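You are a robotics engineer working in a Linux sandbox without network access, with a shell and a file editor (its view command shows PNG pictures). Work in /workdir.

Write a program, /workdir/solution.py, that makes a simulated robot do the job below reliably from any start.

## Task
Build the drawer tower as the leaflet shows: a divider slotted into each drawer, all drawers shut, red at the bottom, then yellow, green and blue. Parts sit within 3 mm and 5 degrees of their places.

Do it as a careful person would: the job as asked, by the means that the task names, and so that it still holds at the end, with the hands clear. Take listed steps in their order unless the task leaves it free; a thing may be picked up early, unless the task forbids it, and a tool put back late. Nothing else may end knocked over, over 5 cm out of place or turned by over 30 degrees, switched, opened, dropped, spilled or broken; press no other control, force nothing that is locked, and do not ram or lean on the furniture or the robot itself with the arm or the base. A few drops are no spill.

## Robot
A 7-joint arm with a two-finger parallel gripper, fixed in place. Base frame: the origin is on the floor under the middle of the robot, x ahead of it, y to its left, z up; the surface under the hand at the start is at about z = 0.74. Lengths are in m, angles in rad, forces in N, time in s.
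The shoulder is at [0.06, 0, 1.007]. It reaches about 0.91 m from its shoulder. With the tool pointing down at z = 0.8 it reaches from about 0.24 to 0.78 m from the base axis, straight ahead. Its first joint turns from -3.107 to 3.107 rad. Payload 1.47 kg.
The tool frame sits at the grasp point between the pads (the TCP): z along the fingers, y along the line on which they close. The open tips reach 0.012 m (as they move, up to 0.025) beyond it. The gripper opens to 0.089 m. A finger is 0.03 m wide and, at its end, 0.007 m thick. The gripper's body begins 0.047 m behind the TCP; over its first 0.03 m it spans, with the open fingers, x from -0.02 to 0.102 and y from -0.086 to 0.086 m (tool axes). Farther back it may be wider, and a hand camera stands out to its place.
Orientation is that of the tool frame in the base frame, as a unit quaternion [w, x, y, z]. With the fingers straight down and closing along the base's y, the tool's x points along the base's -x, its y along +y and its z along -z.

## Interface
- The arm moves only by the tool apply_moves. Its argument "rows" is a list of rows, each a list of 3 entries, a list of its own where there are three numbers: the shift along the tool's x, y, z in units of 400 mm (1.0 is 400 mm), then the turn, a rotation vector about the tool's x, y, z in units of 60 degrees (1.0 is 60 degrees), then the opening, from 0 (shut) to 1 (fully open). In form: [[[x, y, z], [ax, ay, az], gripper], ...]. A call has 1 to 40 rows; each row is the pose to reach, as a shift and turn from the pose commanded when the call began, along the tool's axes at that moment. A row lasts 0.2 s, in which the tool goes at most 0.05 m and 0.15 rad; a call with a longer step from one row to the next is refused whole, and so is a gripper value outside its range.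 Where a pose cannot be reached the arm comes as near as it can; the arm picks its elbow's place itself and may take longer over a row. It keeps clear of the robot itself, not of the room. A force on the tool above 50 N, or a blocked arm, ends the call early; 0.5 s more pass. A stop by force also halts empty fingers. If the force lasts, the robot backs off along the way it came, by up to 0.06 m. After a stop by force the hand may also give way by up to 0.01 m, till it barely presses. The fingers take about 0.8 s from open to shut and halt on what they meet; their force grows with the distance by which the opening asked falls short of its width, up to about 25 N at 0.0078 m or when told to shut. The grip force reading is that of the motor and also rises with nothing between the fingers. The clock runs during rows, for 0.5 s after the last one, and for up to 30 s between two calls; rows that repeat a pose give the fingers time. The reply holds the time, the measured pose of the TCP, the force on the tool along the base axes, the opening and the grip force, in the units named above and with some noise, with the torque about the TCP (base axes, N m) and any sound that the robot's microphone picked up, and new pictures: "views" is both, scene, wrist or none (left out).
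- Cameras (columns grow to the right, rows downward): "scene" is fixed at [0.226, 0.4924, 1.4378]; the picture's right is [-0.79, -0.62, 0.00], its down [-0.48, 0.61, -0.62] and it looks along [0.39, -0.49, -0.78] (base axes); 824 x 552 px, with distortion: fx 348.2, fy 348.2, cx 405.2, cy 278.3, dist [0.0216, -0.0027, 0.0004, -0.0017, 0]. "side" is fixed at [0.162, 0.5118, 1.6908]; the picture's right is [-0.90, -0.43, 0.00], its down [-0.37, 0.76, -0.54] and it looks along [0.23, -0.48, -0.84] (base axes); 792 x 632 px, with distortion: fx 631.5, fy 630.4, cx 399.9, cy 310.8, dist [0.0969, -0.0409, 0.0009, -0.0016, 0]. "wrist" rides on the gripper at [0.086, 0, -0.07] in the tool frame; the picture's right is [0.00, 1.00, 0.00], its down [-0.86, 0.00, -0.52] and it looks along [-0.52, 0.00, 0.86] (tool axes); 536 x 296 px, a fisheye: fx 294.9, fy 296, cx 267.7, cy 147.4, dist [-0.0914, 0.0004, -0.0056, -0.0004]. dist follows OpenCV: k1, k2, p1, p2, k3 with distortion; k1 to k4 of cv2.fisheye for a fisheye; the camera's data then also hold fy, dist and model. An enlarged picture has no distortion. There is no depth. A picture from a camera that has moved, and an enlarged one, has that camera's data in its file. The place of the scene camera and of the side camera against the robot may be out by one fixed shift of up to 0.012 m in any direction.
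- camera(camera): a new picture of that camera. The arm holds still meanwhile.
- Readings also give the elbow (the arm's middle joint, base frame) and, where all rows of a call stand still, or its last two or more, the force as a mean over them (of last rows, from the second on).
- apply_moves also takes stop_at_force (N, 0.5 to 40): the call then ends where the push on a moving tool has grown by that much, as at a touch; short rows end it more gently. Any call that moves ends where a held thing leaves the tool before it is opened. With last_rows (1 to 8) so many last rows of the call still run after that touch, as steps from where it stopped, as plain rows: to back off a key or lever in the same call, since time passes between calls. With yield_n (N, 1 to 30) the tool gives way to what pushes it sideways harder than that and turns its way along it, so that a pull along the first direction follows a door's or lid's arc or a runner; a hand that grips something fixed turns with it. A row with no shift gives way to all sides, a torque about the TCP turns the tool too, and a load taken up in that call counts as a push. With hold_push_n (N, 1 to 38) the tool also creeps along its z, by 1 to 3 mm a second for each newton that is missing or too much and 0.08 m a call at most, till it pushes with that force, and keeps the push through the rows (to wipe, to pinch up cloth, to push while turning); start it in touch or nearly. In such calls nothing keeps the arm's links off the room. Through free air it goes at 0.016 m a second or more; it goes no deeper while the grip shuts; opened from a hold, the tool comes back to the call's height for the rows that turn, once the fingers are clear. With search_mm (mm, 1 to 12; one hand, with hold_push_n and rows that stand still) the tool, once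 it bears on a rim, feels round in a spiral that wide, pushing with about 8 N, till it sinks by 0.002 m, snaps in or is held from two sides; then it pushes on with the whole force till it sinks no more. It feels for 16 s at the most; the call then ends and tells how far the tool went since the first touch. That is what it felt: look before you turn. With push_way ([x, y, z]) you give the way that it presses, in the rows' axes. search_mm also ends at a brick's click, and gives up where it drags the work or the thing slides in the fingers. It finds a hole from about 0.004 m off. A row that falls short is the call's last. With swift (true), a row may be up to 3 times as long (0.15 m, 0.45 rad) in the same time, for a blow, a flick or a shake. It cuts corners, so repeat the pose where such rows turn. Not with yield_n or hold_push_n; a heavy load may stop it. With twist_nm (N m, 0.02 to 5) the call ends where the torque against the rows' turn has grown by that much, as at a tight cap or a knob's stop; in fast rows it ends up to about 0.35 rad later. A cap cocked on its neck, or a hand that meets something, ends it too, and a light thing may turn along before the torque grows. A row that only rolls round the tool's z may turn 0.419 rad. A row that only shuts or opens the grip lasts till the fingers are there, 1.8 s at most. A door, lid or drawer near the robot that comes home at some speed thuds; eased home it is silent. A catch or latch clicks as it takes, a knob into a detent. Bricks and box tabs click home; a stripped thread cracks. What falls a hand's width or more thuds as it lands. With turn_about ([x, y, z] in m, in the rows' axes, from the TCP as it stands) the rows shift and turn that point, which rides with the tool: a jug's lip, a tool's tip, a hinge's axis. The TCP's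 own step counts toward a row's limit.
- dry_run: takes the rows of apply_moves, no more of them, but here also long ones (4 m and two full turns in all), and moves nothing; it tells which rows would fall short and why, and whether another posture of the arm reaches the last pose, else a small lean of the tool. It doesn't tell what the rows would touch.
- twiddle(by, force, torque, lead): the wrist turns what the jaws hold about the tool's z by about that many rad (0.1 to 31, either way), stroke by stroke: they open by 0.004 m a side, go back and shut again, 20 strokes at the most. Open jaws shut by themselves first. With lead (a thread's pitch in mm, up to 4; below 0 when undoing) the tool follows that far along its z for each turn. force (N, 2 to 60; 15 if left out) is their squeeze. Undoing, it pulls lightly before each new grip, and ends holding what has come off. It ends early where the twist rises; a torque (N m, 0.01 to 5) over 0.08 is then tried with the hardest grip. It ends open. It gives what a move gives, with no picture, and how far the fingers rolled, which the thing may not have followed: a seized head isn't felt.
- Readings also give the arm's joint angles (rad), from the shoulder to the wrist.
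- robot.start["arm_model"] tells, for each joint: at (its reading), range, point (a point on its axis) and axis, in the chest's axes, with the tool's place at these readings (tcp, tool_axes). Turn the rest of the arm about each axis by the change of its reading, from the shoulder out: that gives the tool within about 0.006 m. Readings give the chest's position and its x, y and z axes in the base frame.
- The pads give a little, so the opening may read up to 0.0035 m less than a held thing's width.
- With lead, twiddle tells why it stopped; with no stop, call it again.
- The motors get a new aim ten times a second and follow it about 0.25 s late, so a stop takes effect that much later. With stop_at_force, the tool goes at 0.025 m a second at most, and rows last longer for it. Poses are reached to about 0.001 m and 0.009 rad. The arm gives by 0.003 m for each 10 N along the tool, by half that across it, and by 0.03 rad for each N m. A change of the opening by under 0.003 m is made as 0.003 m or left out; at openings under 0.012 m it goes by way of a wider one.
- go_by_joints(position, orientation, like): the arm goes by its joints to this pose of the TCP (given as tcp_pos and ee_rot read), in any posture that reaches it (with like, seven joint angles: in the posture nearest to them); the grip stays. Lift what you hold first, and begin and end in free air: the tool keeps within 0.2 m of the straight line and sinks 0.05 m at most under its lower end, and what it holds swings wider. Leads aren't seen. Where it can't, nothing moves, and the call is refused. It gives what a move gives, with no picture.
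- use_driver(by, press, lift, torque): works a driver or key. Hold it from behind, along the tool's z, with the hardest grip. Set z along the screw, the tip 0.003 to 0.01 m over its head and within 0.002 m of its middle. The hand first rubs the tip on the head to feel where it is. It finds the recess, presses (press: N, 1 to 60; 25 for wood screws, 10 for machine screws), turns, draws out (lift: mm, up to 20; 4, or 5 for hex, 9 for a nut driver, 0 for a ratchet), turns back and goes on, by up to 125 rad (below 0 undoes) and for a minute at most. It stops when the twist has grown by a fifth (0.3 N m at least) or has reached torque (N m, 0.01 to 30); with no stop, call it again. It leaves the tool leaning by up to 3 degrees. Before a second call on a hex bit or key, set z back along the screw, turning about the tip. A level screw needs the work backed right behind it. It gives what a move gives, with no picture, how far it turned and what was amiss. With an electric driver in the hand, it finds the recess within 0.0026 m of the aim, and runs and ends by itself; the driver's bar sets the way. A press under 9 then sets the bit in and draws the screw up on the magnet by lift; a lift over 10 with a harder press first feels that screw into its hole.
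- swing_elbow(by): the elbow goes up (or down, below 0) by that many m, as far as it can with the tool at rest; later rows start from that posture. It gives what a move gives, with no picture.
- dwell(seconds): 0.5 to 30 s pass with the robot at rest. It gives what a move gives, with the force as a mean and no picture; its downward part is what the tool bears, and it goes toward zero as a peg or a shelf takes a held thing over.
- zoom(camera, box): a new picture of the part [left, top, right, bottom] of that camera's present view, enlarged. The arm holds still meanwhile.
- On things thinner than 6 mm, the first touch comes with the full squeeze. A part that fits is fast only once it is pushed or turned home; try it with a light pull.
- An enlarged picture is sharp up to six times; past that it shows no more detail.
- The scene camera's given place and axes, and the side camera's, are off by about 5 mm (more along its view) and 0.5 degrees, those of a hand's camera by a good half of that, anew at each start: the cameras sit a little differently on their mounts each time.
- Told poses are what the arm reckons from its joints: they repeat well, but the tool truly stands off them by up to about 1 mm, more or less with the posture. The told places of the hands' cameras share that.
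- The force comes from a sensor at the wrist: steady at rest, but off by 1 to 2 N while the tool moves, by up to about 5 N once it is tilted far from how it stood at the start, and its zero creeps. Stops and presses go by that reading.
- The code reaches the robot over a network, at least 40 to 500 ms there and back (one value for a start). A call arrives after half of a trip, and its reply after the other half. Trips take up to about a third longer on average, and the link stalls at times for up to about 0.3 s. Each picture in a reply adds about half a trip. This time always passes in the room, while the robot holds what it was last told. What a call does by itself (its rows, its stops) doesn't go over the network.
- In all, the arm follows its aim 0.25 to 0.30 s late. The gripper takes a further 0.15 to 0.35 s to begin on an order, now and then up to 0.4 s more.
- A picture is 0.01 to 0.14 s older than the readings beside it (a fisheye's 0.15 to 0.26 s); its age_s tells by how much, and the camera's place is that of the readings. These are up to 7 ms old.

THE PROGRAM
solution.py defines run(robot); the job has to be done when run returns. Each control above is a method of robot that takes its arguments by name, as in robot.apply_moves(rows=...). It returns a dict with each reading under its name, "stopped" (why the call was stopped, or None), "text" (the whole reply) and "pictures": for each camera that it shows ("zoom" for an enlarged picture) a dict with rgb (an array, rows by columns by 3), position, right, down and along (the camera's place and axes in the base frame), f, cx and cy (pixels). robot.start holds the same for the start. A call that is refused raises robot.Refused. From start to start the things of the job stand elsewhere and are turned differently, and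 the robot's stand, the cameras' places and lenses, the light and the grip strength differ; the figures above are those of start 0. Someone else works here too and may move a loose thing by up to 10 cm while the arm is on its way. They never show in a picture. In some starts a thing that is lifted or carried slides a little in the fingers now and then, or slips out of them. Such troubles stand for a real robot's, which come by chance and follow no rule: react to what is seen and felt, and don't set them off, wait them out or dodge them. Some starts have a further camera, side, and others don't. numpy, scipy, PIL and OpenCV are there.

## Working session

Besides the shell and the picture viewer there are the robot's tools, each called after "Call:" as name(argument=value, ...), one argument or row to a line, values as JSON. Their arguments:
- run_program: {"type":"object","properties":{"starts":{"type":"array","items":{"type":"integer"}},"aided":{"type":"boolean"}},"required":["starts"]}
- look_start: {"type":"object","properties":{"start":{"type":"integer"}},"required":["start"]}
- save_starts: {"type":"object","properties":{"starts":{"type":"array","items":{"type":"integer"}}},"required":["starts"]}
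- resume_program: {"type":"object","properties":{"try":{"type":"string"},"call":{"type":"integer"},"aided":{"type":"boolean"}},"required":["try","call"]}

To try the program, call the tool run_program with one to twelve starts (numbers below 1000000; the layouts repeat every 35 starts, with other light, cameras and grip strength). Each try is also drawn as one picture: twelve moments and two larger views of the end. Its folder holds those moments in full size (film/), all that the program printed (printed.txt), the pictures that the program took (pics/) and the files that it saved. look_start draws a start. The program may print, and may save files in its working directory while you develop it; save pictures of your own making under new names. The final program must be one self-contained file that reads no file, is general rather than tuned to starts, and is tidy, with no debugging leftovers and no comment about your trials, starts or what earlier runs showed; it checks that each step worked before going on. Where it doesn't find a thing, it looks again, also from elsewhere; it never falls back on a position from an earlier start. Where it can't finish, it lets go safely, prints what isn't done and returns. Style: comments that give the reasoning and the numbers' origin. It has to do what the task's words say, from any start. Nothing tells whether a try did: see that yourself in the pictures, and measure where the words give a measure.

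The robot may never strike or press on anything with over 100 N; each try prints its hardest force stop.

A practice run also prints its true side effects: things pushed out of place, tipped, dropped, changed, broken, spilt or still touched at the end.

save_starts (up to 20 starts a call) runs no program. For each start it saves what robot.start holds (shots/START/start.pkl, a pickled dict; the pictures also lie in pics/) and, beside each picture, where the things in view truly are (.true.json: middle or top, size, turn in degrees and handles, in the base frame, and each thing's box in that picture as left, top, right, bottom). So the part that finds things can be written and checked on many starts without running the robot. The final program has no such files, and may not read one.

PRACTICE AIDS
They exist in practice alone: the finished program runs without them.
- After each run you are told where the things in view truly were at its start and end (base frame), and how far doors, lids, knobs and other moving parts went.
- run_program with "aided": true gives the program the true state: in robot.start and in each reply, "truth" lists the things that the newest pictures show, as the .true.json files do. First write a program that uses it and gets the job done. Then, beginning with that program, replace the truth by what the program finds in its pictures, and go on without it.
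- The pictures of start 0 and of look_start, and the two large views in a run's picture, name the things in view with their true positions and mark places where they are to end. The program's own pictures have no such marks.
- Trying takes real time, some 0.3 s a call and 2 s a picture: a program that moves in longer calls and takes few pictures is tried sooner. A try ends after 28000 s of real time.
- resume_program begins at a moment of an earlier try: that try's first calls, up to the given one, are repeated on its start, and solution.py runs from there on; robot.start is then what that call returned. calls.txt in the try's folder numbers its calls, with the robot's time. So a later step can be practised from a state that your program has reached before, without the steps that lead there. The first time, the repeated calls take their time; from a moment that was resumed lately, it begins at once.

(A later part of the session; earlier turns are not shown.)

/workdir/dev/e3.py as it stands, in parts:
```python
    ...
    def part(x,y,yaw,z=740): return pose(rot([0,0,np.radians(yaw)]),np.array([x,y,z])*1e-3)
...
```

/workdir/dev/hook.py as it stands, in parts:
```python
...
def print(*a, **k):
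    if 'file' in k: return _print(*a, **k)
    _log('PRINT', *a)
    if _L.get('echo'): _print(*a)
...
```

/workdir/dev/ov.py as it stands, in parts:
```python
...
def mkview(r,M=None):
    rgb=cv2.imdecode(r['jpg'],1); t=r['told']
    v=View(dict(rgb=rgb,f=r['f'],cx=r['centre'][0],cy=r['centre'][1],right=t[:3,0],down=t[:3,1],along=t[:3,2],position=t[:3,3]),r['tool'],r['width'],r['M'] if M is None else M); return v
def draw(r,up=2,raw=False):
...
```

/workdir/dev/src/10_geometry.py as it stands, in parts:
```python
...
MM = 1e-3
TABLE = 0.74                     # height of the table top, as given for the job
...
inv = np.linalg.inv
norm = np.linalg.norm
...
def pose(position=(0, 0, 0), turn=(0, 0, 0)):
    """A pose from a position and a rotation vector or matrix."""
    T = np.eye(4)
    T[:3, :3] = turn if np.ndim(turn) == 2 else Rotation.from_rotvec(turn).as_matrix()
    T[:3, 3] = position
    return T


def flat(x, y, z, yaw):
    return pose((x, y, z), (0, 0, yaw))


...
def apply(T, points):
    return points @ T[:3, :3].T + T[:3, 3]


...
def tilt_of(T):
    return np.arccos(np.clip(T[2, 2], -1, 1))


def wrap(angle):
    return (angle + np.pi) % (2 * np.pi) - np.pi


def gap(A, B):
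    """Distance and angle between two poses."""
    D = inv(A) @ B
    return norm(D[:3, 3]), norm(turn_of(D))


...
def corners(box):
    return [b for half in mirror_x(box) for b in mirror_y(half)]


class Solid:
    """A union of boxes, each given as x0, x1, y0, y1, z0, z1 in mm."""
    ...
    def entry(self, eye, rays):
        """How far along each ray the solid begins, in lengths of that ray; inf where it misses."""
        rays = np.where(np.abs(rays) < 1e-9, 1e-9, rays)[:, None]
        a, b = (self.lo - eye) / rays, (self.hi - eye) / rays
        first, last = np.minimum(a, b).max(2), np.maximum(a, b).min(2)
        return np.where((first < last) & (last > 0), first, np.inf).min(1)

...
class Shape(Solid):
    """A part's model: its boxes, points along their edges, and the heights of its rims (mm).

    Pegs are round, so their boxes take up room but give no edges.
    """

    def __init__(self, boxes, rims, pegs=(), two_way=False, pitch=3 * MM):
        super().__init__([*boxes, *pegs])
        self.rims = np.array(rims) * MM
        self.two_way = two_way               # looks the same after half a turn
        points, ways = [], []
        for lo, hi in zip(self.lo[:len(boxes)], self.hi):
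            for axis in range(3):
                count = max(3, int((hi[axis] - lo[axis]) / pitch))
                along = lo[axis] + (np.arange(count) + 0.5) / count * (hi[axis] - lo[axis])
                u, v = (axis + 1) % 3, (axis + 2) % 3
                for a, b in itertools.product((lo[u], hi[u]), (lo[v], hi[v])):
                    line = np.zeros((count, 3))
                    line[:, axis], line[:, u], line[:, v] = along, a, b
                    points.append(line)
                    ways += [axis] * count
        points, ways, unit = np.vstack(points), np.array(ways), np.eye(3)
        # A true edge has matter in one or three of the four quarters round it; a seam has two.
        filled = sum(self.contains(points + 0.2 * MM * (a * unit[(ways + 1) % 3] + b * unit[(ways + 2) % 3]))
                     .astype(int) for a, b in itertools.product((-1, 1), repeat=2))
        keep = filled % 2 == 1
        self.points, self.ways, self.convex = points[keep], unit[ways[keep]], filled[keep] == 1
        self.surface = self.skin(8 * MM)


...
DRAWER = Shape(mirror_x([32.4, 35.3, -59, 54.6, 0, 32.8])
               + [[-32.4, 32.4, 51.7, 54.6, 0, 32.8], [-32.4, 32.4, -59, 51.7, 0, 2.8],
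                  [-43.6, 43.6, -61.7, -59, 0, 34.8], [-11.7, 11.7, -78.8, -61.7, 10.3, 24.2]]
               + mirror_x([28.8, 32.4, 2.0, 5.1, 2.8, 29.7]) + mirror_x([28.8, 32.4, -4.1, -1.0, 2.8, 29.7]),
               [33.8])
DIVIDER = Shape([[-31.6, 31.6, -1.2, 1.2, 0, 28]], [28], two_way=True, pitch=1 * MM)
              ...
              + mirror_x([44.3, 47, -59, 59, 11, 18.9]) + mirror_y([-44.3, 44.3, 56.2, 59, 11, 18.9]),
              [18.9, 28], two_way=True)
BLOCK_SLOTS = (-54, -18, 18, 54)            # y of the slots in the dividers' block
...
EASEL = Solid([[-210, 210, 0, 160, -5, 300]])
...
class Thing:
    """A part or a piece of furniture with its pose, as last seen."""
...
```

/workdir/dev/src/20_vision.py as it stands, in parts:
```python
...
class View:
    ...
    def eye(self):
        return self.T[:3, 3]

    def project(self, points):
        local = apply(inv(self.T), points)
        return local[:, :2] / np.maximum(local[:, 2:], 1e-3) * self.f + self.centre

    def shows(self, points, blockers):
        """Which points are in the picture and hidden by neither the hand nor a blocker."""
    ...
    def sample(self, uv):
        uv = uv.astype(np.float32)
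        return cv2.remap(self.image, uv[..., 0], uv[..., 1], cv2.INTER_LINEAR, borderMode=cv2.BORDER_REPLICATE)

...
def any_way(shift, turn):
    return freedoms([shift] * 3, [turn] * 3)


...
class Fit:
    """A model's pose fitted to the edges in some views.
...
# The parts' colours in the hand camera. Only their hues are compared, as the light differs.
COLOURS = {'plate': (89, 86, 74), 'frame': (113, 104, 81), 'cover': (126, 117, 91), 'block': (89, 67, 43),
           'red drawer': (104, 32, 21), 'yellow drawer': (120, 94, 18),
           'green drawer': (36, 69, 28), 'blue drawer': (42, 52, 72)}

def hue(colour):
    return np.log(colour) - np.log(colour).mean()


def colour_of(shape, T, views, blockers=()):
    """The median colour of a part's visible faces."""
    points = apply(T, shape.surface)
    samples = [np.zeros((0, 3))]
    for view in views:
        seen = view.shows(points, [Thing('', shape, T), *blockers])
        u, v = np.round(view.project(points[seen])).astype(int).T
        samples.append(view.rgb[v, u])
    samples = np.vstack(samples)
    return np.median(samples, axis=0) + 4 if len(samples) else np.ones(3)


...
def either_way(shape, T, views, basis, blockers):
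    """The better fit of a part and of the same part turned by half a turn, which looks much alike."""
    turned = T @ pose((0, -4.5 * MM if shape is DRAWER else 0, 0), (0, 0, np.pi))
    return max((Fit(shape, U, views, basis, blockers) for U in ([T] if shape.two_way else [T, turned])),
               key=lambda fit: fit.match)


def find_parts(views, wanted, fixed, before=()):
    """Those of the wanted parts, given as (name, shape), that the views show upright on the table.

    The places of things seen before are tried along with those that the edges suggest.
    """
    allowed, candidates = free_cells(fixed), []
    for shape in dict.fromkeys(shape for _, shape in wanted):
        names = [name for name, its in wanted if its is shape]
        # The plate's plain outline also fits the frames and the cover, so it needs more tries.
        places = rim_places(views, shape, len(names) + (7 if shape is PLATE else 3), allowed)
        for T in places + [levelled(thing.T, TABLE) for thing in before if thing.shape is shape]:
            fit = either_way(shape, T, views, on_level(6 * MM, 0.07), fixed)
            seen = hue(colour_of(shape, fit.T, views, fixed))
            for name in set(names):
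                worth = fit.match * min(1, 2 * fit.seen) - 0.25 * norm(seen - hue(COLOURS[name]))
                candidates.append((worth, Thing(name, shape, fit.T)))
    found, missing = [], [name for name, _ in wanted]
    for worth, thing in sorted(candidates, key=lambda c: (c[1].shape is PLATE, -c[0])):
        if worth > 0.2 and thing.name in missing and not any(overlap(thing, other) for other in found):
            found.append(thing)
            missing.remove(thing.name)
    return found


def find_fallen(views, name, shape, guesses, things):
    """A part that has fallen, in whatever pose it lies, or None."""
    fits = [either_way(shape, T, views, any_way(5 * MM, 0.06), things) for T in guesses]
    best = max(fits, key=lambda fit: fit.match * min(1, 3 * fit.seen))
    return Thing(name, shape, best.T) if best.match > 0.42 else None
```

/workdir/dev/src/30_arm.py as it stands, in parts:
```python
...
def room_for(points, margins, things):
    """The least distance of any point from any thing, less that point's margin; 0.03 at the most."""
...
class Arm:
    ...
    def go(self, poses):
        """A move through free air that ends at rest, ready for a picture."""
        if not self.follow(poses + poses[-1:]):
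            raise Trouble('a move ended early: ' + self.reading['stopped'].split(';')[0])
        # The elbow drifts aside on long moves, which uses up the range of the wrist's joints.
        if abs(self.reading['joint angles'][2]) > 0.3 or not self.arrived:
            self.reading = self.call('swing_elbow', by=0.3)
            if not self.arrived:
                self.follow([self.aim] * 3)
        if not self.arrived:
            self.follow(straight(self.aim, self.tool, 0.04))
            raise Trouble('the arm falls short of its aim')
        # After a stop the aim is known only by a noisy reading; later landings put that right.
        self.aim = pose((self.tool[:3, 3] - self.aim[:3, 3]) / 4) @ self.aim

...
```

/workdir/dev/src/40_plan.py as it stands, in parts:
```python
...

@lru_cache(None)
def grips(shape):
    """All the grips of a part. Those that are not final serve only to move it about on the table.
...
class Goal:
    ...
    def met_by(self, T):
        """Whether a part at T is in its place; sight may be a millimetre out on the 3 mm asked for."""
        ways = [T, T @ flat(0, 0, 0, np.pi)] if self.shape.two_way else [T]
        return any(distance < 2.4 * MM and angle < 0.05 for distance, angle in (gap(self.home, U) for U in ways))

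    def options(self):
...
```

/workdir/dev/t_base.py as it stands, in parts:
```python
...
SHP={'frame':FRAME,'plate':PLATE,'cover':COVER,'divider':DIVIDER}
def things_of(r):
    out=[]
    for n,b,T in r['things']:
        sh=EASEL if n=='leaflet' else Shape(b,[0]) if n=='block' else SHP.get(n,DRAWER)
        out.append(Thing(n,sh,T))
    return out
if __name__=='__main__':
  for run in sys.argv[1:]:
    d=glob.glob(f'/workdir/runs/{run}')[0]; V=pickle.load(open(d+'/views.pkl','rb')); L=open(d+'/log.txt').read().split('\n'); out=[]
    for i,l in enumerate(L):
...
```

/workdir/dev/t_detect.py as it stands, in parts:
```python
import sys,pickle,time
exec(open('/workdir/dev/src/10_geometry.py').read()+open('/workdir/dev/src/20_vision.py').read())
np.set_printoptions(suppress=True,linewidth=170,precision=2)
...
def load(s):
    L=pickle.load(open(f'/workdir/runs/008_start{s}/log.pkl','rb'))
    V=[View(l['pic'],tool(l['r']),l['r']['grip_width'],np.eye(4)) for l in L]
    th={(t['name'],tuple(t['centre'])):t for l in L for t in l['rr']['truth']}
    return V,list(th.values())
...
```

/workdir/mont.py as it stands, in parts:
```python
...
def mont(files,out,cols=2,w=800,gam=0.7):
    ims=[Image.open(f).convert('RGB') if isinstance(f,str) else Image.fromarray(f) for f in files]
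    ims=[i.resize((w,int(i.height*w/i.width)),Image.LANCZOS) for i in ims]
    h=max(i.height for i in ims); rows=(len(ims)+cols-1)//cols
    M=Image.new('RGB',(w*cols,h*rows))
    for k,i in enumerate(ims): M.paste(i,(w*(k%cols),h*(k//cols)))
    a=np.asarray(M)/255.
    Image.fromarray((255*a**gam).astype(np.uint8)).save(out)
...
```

View /workdir/m1.png

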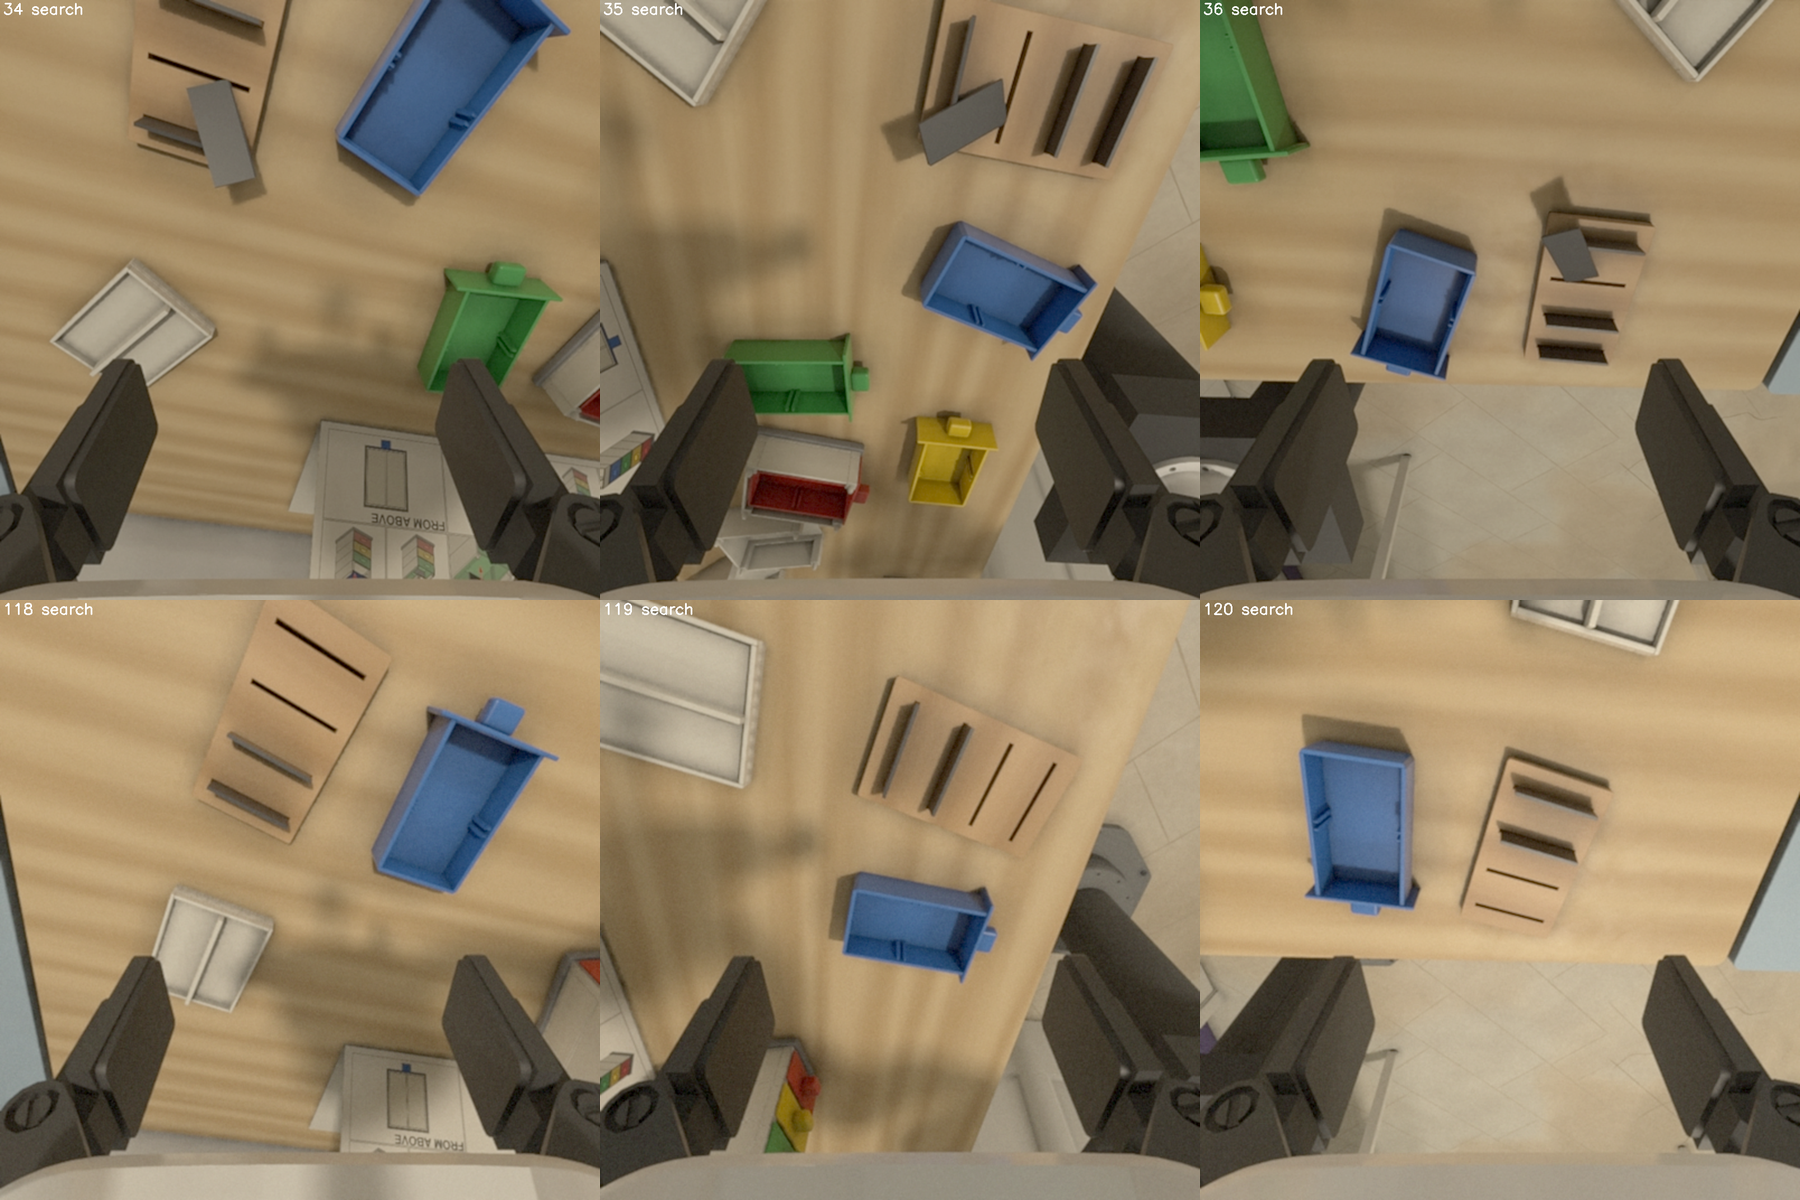

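```bash
cd /workdir; python3 -c "
import cv2; print(cv2.__version__, cv2.createLineSegmentDetector())"; grep -h swing runs/013*/log.txt | awk '{a=$4;b=$6; if(a<0){a=-a;b=-b}; k=sprintf("%.1f",a); n[k]++; if(a-b>0.05)c[k]++; s[k]+=b} END{for(k in n) printf "%s n=%d changed=%d after=%.2f\n",k,n[k],c[k],s[k]/n[k]}' | sort; grep -c "feel/lower" runs/013_start4/log.txt; grep -E "^> build_in|feel/lower|feel/shut" runs/013_start4/log.txt | awk '{if($1==">") printf "\n%s %s: ",$3,$4; else printf "%s%s ", substr($2,6,1), (index($0,"stopped")?"!":"")}'; cat start0/pics/000_wrist.json | head -c 600; ls runs/013_start7
```

```text
4.12.0 < cv2.LineSegmentDetector 0x7f5ed5a58c10>
0.3 n=53 changed=11 after=0.31
0.4 n=62 changed=9 after=0.36
0.5 n=31 changed=8 after=0.42
0.6 n=14 changed=12 after=0.38
0.7 n=4 changed=3 after=0.48
0.8 n=2 changed=2 after=0.58
0.9 n=2 changed=2 after=0.40
1.0 n=1 changed=1 after=0.38
29

frame cpu: l l! 
red drawer: l l! s 
divider cpu: l l! 
frame cpu: l l! 
yellow drawer: l l! s 
divider cpu: l l! l! 
frame cpu: l l! 
green drawer: l l! s! s 
divider cpu: l l! l! 
frame cpu: l l! 
blue drawer: l l! s 
divider cpu: l l! l! 
cover cpu: l l! {"position": [0.2472, -0.4119, 1.1319], "right": [0.0007, 1.0, -0.0008], "down": [0.8565, -0.0002, 0.5163], "along": [0.5163, -0.0011, -0.8565], "f": 294.9, "cx": 267.7, "cy": 147.4, "fy": 296.0, "dist": [-0.0914, 0.0004, -0.0056, -0.0004], "model": "fisheye", "age_s": 0.176}calls.txt
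film
film.png
log.txt
pics
printed.txt
solution.py
views.pkl
```

```bash
cd /workdir; python3 - <<'E'
def sub(path, old, new, count=1):
    s=open(path).read()
    assert old in s, (path, old[:60])
    open(path,'w').write(s.replace(old,new,count))
v='dev/src/20_vision.py'
s=open(v).read(); s=s[:s.index('def find_fallen')].rstrip('\n')+'\n'; open(v,'w').write(s)
open('dev/src/25_fallen.py','w').write('''

# ---------------------------------------------------------------- finding a fallen part

class Strokes:
    """The straight edges in a view that no known thing accounts for."""

    BINS = 12

    def __init__(self, view, things):
        self.view = view
        known = np.zeros(view.open.shape, np.uint8)
        for thing in things:
            if isinstance(thing.shape, Shape):
                points = apply(thing.T, thing.shape.points)
                seen = view.shows(points, things)
                half = 1.6 * MM * thing.shape.ways[seen] @ thing.T[:3, :3].T
                ends = np.stack([view.project(points[seen] + sign * half) for sign in (-1, 1)], 1)
                cv2.polylines(known, np.rint(ends).astype(np.int32), False, 1, 3)
        finder = cv2.createLineSegmentDetector()
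        found = [finder.detect(np.clip(view.image[..., channel], 0, 255).astype(np.uint8))[0] for channel in (0, 2)]
        ends = np.vstack([np.zeros((0, 1, 4))] + [f for f in found if f is not None]).reshape(-1, 2, 2)
        ends = ends[norm(ends[:, 1] - ends[:, 0], axis=1) > 0.03 * view.f]
        line = np.linspace(ends[:, 0], ends[:, 1], 12, axis=1)
        across = unit(ends[:, 1] - ends[:, 0])[:, None, ::-1] * [1.5, -1.5]
        u, v = np.clip(np.rint(line), 0, np.array(known.shape[::-1]) - 1).astype(int).T
        # The grain of the wood and the rims of soft shadows are fainter than a part's edges.
        contrast = np.median(norm(view.sample(line + across) - view.sample(line - across), axis=2), axis=1)
        self.ends = ends[(contrast > 7) & ((view.open & (known == 0))[v, u].mean(0) > 0.4)]
        # For each direction, a map of how far each pixel is from a stroke that runs about that way.
        self.maps, bins = [], self.bin_of(self.ends[:, 1] - self.ends[:, 0])
        for k in range(self.BINS):
            blank = np.ones_like(known)
            cv2.polylines(blank, np.rint(self.ends[(bins - k + 1) % self.BINS <= 2]).astype(np.int32), False, 0)
            self.maps.append(cv2.distanceTransform(blank, cv2.DIST_L2, 3))
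        self.maps = np.array(self.maps)
        self.rays = np.dstack([(self.ends - view.centre) / view.f, np.ones((len(self.ends), 2))]) @ view.T[:3, :3].T

    def bin_of(self, ways):
        return np.floor(np.arctan2(ways[:, 1], ways[:, 0]) / np.pi * self.BINS).astype(int) % self.BINS

    def nearness(self, points, ways, reach):
        """For each bit of edge, from 1 on a stroke that runs its way to 0 at that reach from one."""
        uv = self.view.project(points)
        u, v = np.clip(np.rint(uv), 0, np.array(self.maps.shape[:0:-1]) - 1).astype(int).T
        pixels = self.maps[self.bin_of(self.view.project(points + MM * ways) - uv), v, u]
        return np.maximum(0, 1 - pixels / self.view.f * norm(points - self.view.eye, axis=1) / reach)


def edges_in_space(strokes, spot):
    """The ends of the edges near a spot on which two views agree, and which another bears out."""
    found = []
    for a, b in itertools.combinations(strokes, 2):
        i, j = np.indices((len(a.rays), len(b.rays))).reshape(2, -1)
        planes = [unit(np.cross(rays[:, 0], rays[:, 1])) for rays in (a.rays[i], b.rays[j])]
        way = np.cross(*planes)
        good = norm(way, axis=1) > 0.15
        way = unit(way[good])
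        # Each stroke's ends lie where their rays pierce the other stroke's plane.
        ends = []
        for own, rays, other, plane in ((a, a.rays[i], b, planes[1]), (b, b.rays[j], a, planes[0])):
            length = (plane[good] @ (other.view.eye - own.view.eye))[:, None] / np.einsum('nkj,nj->nk', rays[good], plane[good])
            ends.append(own.view.eye + length[..., None] * rays[good])
        spans = np.sort(np.einsum('vnkj,nj->vnk', np.array(ends) - ends[0][:, :1], way), axis=2)
        span = np.c_[spans[..., 0].max(0), spans[..., 1].min(0)]
        ends = ends[0][:, :1] + span[..., None] * way[:, None]
        found.append(ends[(span[:, 1] - span[:, 0] > 0.012) & (ends[..., 2].min(1) > TABLE - 3 * MM)
                          & (norm(ends - spot, axis=2).max(1) < 0.2)])
    ends = np.vstack([np.zeros((0, 2, 3))] + found)
    points = np.linspace(ends[:, 0], ends[:, 1], 6, axis=1).reshape(-1, 3)
    ways = np.repeat(unit(ends[:, 1] - ends[:, 0]), 6, 0)
    votes = sum(s.nearness(points, ways, 1.5 * MM).reshape(-1, 6).mean(1) for s in strokes)
    worth = (votes - 0.45 * len(strokes)) * norm(ends[:, 1] - ends[:, 0], axis=1)
    kept = []
    for k in np.argsort(-worth)[:np.count_nonzero(worth > 0)]:
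        if len(kept) < 80 and all(min(np.abs(ends[k] - e).max(), np.abs(ends[k] - e[::-1]).max()) > 4 * MM for e in kept):
            kept.append(ends[k])
    return kept


def corner_pose(origin, first, second):
    second = unit(second - (second @ first) * first)
    return pose(origin, np.c_[first, second, np.cross(first, second)])


def corners_among(edges):
    """A pose for each two edges that meet square, with its x and y along them."""
    for a, b in itertools.combinations(edges, 2):
        a, b = (a, b) if norm(a[1] - a[0]) > norm(b[1] - b[0]) else (b, a)
        first, second = unit(a[1] - a[0]), unit(b[1] - b[0])
        origin = a[0] + ((b.mean(0) - a[0]) @ first) * first
        if (abs(first @ second) < 0.15 and norm(np.cross(origin - b[0], second)) < 5 * MM
                and max(norm(e - origin, axis=1).min() for e in (a, b)) < 0.03):
            yield corner_pose(origin, *(way * np.sign((e.mean(0) - origin) @ way) for e, way in ((a, first), (b, second))))


def find_fallen(views, part, spot, guesses, things):
    """The pose of a part that has fallen near a spot, however it lies, or None.

    Each corner among the new edges is taken in turn for each corner of the part's body.
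    """
    shape, strokes = part.shape, [Strokes(view, things) for view in views]
    inward = -np.sign(shape.body - shape.body.mean(0))
    own = inv([corner_pose(corner, *(np.eye(3) * signs)[list(pair)]) for corner, signs in zip(shape.body, inward)
               for pair in itertools.permutations(range(3), 2)])
    trials = np.array([np.zeros((0, 4, 4))][0].tolist() + [T for corner in corners_among(edges_in_space(strokes, spot)) for T in corner @ own]).reshape(-1, 4, 4)
    trials = trials[(trials[:, 2, :3] @ shape.body.T + trials[:, 2, 3:]).min(1) > TABLE - 6 * MM]
    pick = np.random.default_rng(0).choice(np.flatnonzero(shape.convex), 120)
    points = (np.einsum('nij,kj->nki', trials[:, :3, :3], shape.points[pick]) + trials[:, None, :3, 3]).reshape(-1, 3)
    ways = np.einsum('nij,kj->nki', trials[:, :3, :3], shape.ways[pick]).reshape(-1, 3)
    worth = sum(s.nearness(points, ways, 4 * MM) for s in strokes).reshape(-1, len(pick)).mean(1)
    starts = []
    for T in trials[np.argsort(-worth)]:
        if len(starts) == 14:
            break
        if not any(alike(shape, T, U, 5 * MM, 0.1) for U in starts):
            starts.append(T)

    def worth_of(fit):
        return fit.match * min(1, 3 * fit.seen)

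    fits = sorted((Fit(shape, T, views, any_way(4 * MM, 0.08), things) for T in starts + guesses), key=worth_of)
    fits = [either_way(shape, fit.T, views, any_way(2 * MM, 0.04), things) for fit in fits[-3:]]
    best = max(fits, key=worth_of)
    return best
''')
g='dev/src/10_geometry.py'
sub(g,'''def wrap(angle):''','''def unit(vectors):
    return vectors / (norm(vectors, axis=-1, keepdims=True) + 1e-12)


def wrap(angle):''')
sub(g,'''        points, ways, unit = np.vstack(points), np.array(ways), np.eye(3)''','''        points, ways, axes = np.vstack(points), np.array(ways), np.eye(3)''')
sub(g,'''(a * unit[(ways + 1) % 3] + b * unit[(ways + 2) % 3])''','''(a * axes[(ways + 1) % 3] + b * axes[(ways + 2) % 3])''')
sub(g,'''points[keep], unit[ways[keep]], filled''','''points[keep], axes[ways[keep]], filled''')
sub(g,'''    Pegs are round, so their boxes take up room but give no edges.
    """

    def __init__(self, boxes, rims, pegs=(), two_way=False, pitch=3 * MM):
        super().__init__([*boxes, *pegs])
''','''    Pegs are round, so their boxes take up room but give no edges. The body is the box that
    makes its main corners.
    """

    def __init__(self, boxes, rims, pegs=(), body=None, two_way=False, pitch=3 * MM):
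        super().__init__([*boxes, *pegs])
        self.body = Solid([body] if body else boxes).hull
''')
sub(g,'''               [33.8])''','''               [33.8], body=[-35.3, 35.3, -59, 54.6, 0, 32.8])''')
sub(g,'''              [18.9, 28], two_way=True)''','''              [18.9, 28], body=[-47, 47, -59, 59, 0, 18.9], two_way=True)''')
sub(g,'''@lru_cache(None)
def block_with''','''def same_poses(shape, T):
    """The poses in which a part looks and fits just as it does at T."""
    poses = [T, T @ flat(0, 0, 0, np.pi)] if shape.two_way else [T]
    return poses + ([U @ pose((0, 0, shape.size[2]), (np.pi, 0, 0)) for U in poses] if shape is DIVIDER else [])


def alike(shape, A, B, distance, angle):
    return any(d < distance and a < angle for d, a in (gap(A, T) for T in same_poses(shape, B)))


@lru_cache(None)
def block_with''')
p='dev/src/40_plan.py'
sub(p,'''        ways = [T, T @ flat(0, 0, 0, np.pi)] if self.shape.two_way else [T]
        return any(distance < 2.4 * MM and angle < 0.05 for distance, angle in (gap(self.home, U) for U in ways))
''','''        return alike(self.shape, self.home, T, 2.4 * MM, 0.05)
''')
sub('dev/src/30_arm.py',"[2]) > 0.3 or not","[2]) > 0.55 or not")
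E
cat > dev/t_fall.py <<'E'
from t_base import *
import json
def groups(run):
    V=pickle.load(open(glob.glob(f'/workdir/runs/{run}')[0]+'/views.pkl','rb')); G=[]
    for i,r in enumerate(V):
        if r['by']=='search':
            if V[i-1]['by']!='search': G.append((V[i-1],[]))
            G[-1][1].append(r)
    return G
if __name__=='__main__':
  ims=[]
  for run in sys.argv[1:]:
    for last,rs in groups(run):
        name,LT=last['load']; views=[mkview(r) for r in rs]; th=things_of(rs[0]); sh=SHP.get(name,DRAWER)
        spot=np.mean([apply(v.tool,np.array([0,0,.2])) for v in views],0); t0=time.time()
        st=[Strokes(v,th) for v in views]; E=edges_in_space(st,spot); C=list(corners_among(E))
        f=find_fallen(views,Thing(name,sh,None),spot,[],th)
        print(run,rs[0]['id'],name,[len(s.ends) for s in st],len(E),len(C),'m %.2f seen %.2f'%(f.match,f.seen),apply(f.T,sh.middle)*1e3,'tilt %.2f'%tilt_of(f.T),'%.1fs'%(time.time()-t0))
        r=dict(rs[0]); r['fits']=[(name,sh.boxes,f.T,f.T,f.match)]; im=draw(r)
        for e in st[0].ends: cv2.line(im,*[tuple(np.rint(p*2).astype(int)) for p in e],(0,255,255),1)
        ims.append(im)
  mont(ims,'/workdir/m1.png',3,600,1)
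E
cd dev; OMP_NUM_THREADS=1 python3 t_fall.py 013_start7 013_start9
```

```text
013_start7 34 divider [142, 148, 107, 108] 80 30 m 0.62 seen 1.47 [ 435.86 -397.27  739.26] tilt 1.54 3.1s
013_start9 49 yellow drawer [166, 159, 137, 174] 80 219 m 0.67 seen 2.95 [ 508.76 -211.96  757.41] tilt 0.01 5.3s
013_start9 92 green drawer [213, 172, 115, 189] 80 229 m 0.58 seen 3.02 [ 677.06 -220.23  757.21] tilt 0.01 5.6s
013_start9 118 divider [81, 116, 93, 71] 80 55 m 0.63 seen 1.97 [ 540.6  -475.87  757.83] tilt 3.09 3.1s
013_start9 143 frame [93, 100, 136, 211] 80 70 m 0.66 seen 2.84 [712.18 195.7  763.68] tilt 0.01 4.8s
```

View /workdir/m1.png

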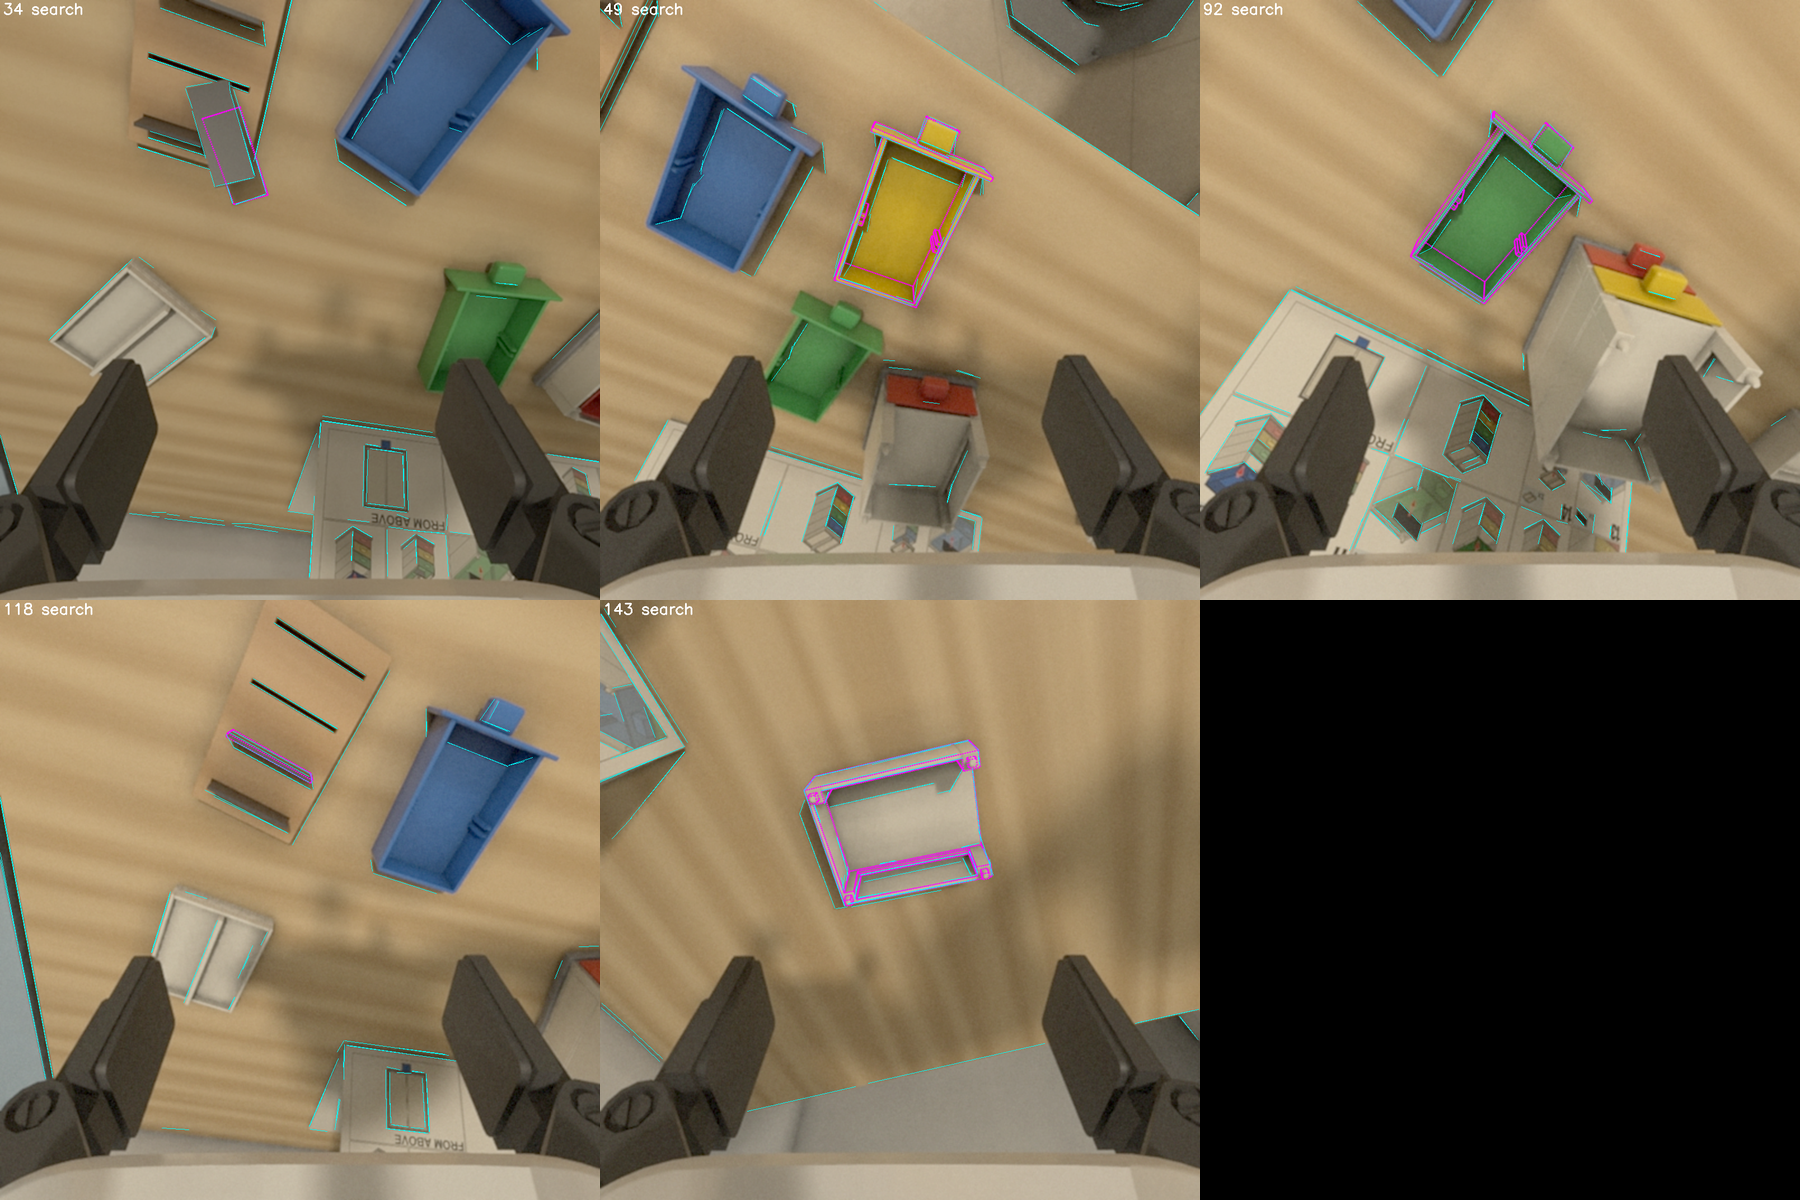

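```bash
cd /workdir; python3 - <<'E'
def sub(path, old, new, count=1):
    s=open(path).read()
    assert old in s, (path, old[:60])
    open(path,'w').write(s.replace(old,new,count))
v='dev/src/20_vision.py'
sub(v,"""'block': (89, 67, 43),
           'red drawer'""","""'block': (89, 67, 43),
           'divider': (48, 45, 40), 'red drawer'""")
sub(v,'''def hue(colour):
    return np.log(colour) - np.log(colour).mean()


def colour_of(shape, T, views, blockers=()):
    """The median colour of a part's visible faces."""
    points = apply(T, shape.surface)
''','''def hue(colour):
    return np.log(colour) - np.log(colour).mean(-1, keepdims=True)


def colours_of(shape, T, views, blockers):
    """Samples of the colour of a part's visible faces."""
    points = apply(T, shape.surface)
''')
sub(v,'''    return np.median(samples, axis=0) + 4 if len(samples) else np.ones(3)''','''    return samples + 4 if len(samples) else np.ones((1, 3))''')
sub(v,"hue(colour_of(shape, fit.T, views, fixed))","hue(np.median(colours_of(shape, fit.T, views, fixed), axis=0))")
f='dev/src/25_fallen.py'
s=open(f).read()
i=s.index('def find_fallen')
s=s[:i]+'''def likely_poses(shape, strokes, spot, count):
    """Takes each corner among the new edges for each corner of a part, and keeps what fits best."""
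    inward = -np.sign(shape.body - shape.body.mean(0))
    own = inv([corner_pose(corner, *(np.eye(3) * signs)[list(pair)]) for corner, signs in zip(shape.body, inward)
               for pair in itertools.permutations(range(3), 2)])
    trials = np.reshape([corner @ own for corner in corners_among(edges_in_space(strokes, spot))], (-1, 4, 4))
    trials = trials[(trials[:, 2, :3] @ shape.body.T + trials[:, 2, 3:]).min(1) > TABLE - 6 * MM]
    some = np.random.default_rng(0).choice(np.flatnonzero(shape.convex), 100)
    points = np.einsum('nij,kj->nki', trials[:, :3, :3], shape.points[some]) + trials[:, None, :3, 3]
    ways = np.einsum('nij,kj->nki', trials[:, :3, :3], shape.ways[some])
    worth = sum(s.nearness(points.reshape(-1, 3), ways.reshape(-1, 3), 4 * MM) for s in strokes)
    poses = []
    for T in trials[np.argsort(-worth.reshape(-1, len(some)).sum(1))]:
        if not any(alike(shape, T, U, 5 * MM, 0.1) for U in poses):
            poses.append(T)
            if len(poses) == count:
                break
    return poses


def find_fallen(views, part, spot, guesses, things):
    """The pose of a part that has fallen near a spot, however it lies, or None."""
    shape, strokes = part.shape, [Strokes(view, things) for view in views]

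    def worth(fit):
        # A shadow has the part's outline, but not its colour; and two things cannot be in one place.
        strange = norm(hue(colours_of(shape, fit.T, views, things)) - hue(COLOURS[part.name]), axis=1).mean()
        points = apply(fit.T, shape.surface)
        sunk = max(TABLE - points[:, 2].min(), -room_for(points, np.zeros(len(points)), things) / 2, 2 * MM)
        taken = any(thing.shape is shape and norm(thing.middle - points.mean(0)) < 0.015 for thing in things)
        return fit.match * min(1, 4 * fit.seen / len(views)) - 0.6 * strange - 30 * (sunk - 2 * MM) - taken

    fits = [Fit(shape, T, views, any_way(4 * MM, 0.08), things) for T in likely_poses(shape, strokes, spot, 16) + guesses]
    fits = [either_way(shape, fit.T, views, any_way(2 * MM, 0.04), things) for fit in sorted(fits, key=worth)[-3:]]
    best = max(fits, key=worth)
    best.worth = worth(best); best.all = [(round(f.match,2), round(worth(f),2)) for f in fits]
    return best
'''
s=s.replace('''                cv2.polylines(known, np.rint(ends).astype(np.int32), False, 1, 3)
''','''                cv2.polylines(known, np.rint(ends).astype(np.int32), False, 1, 3)
''')
s=s.replace('''        self.ends = ends[(contrast > 7) & ((view.open & (known == 0))[v, u].mean(0) > 0.4)]
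''','''        ends = ends[(contrast > 7) & ((view.open & (known == 0))[v, u].mean(0) > 0.4)]
        rays = np.dstack([(ends - view.centre) / view.f, np.ones((len(ends), 2))]) @ view.T[:3, :3].T
        for easel in [thing for thing in things if thing.shape is EASEL]:
            back = inv(easel.T)
            off = EASEL.entry(apply(back, view.eye), rays @ back[:3, :3].T @ np.eye(3) if False else rays.mean(1) @ back[:3, :3].T) == np.inf
            ends, rays = ends[off], rays[off]
        self.rays = rays
''').replace("rays @ back[:3, :3].T @ np.eye(3) if False else ","")
s=s.replace("self.bin_of(self.ends[:, 1] - self.ends[:, 0])","self.bin_of(ends[:, 1] - ends[:, 0])").replace("np.rint(self.ends[(bins","np.rint(ends[(bins")
s=s.replace("""        self.rays = np.dstack([(self.ends - view.centre) / view.f, np.ones((len(self.ends), 2))]) @ view.T[:3, :3].T
""","")
open(f,'w').write(s)
t='dev/t_fall.py'
sub(t,"len(s.ends)","len(s.rays)")
sub(t,"'%.1fs'%(time.time()-t0))","'%.1fs'%(time.time()-t0),np.array(f.all).ravel(),np.median(colours_of(sh,f.T,views,th),axis=0))")
sub(t,"        for e in st[0].ends: cv2.line(im,*[tuple(np.rint(p*2).astype(int)) for p in e],(0,255,255),1)\n","")
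E
cd dev; OMP_NUM_THREADS=1 python3 t_fall.py 013_start7 013_start9
```

```text
013_start7 34 divider [81, 124, 107, 108] 80 30 m 0.58 seen 2.80 [ 416.44 -405.09  768.18] tilt 1.33 2.7s [0.62 0.36 0.58 0.48 0.58 0.48] [55. 50. 41.]
013_start9 49 yellow drawer [133, 159, 137, 174] 80 219 m 0.64 seen 1.64 [ 508.62 -212.03  756.12] tilt 3.14 4.4s [0.64 0.41 0.64 0.41 0.64 0.41] [144. 109.  26.]
013_start9 92 green drawer [66, 114, 111, 117] 80 241 m 0.58 seen 3.02 [ 677.06 -220.23  757.21] tilt 0.01 5.9s [0.58 0.4  0.57 0.4  0.57 0.4 ] [45. 77. 32.]
013_start9 118 divider [49, 99, 93, 71] 80 55 m 0.63 seen 1.97 [ 540.59 -475.87  757.85] tilt 0.05 3.4s [0.63 0.41 0.63 0.41 0.61 0.41] [70.  56.  38.5]
013_start9 143 frame [74, 100, 68, 74] 80 69 m 0.66 seen 2.84 [712.18 195.7  763.68] tilt 0.01 5.1s [0.66 0.62 0.66 0.62 0.66 0.62] [111.  98.  76.]
```

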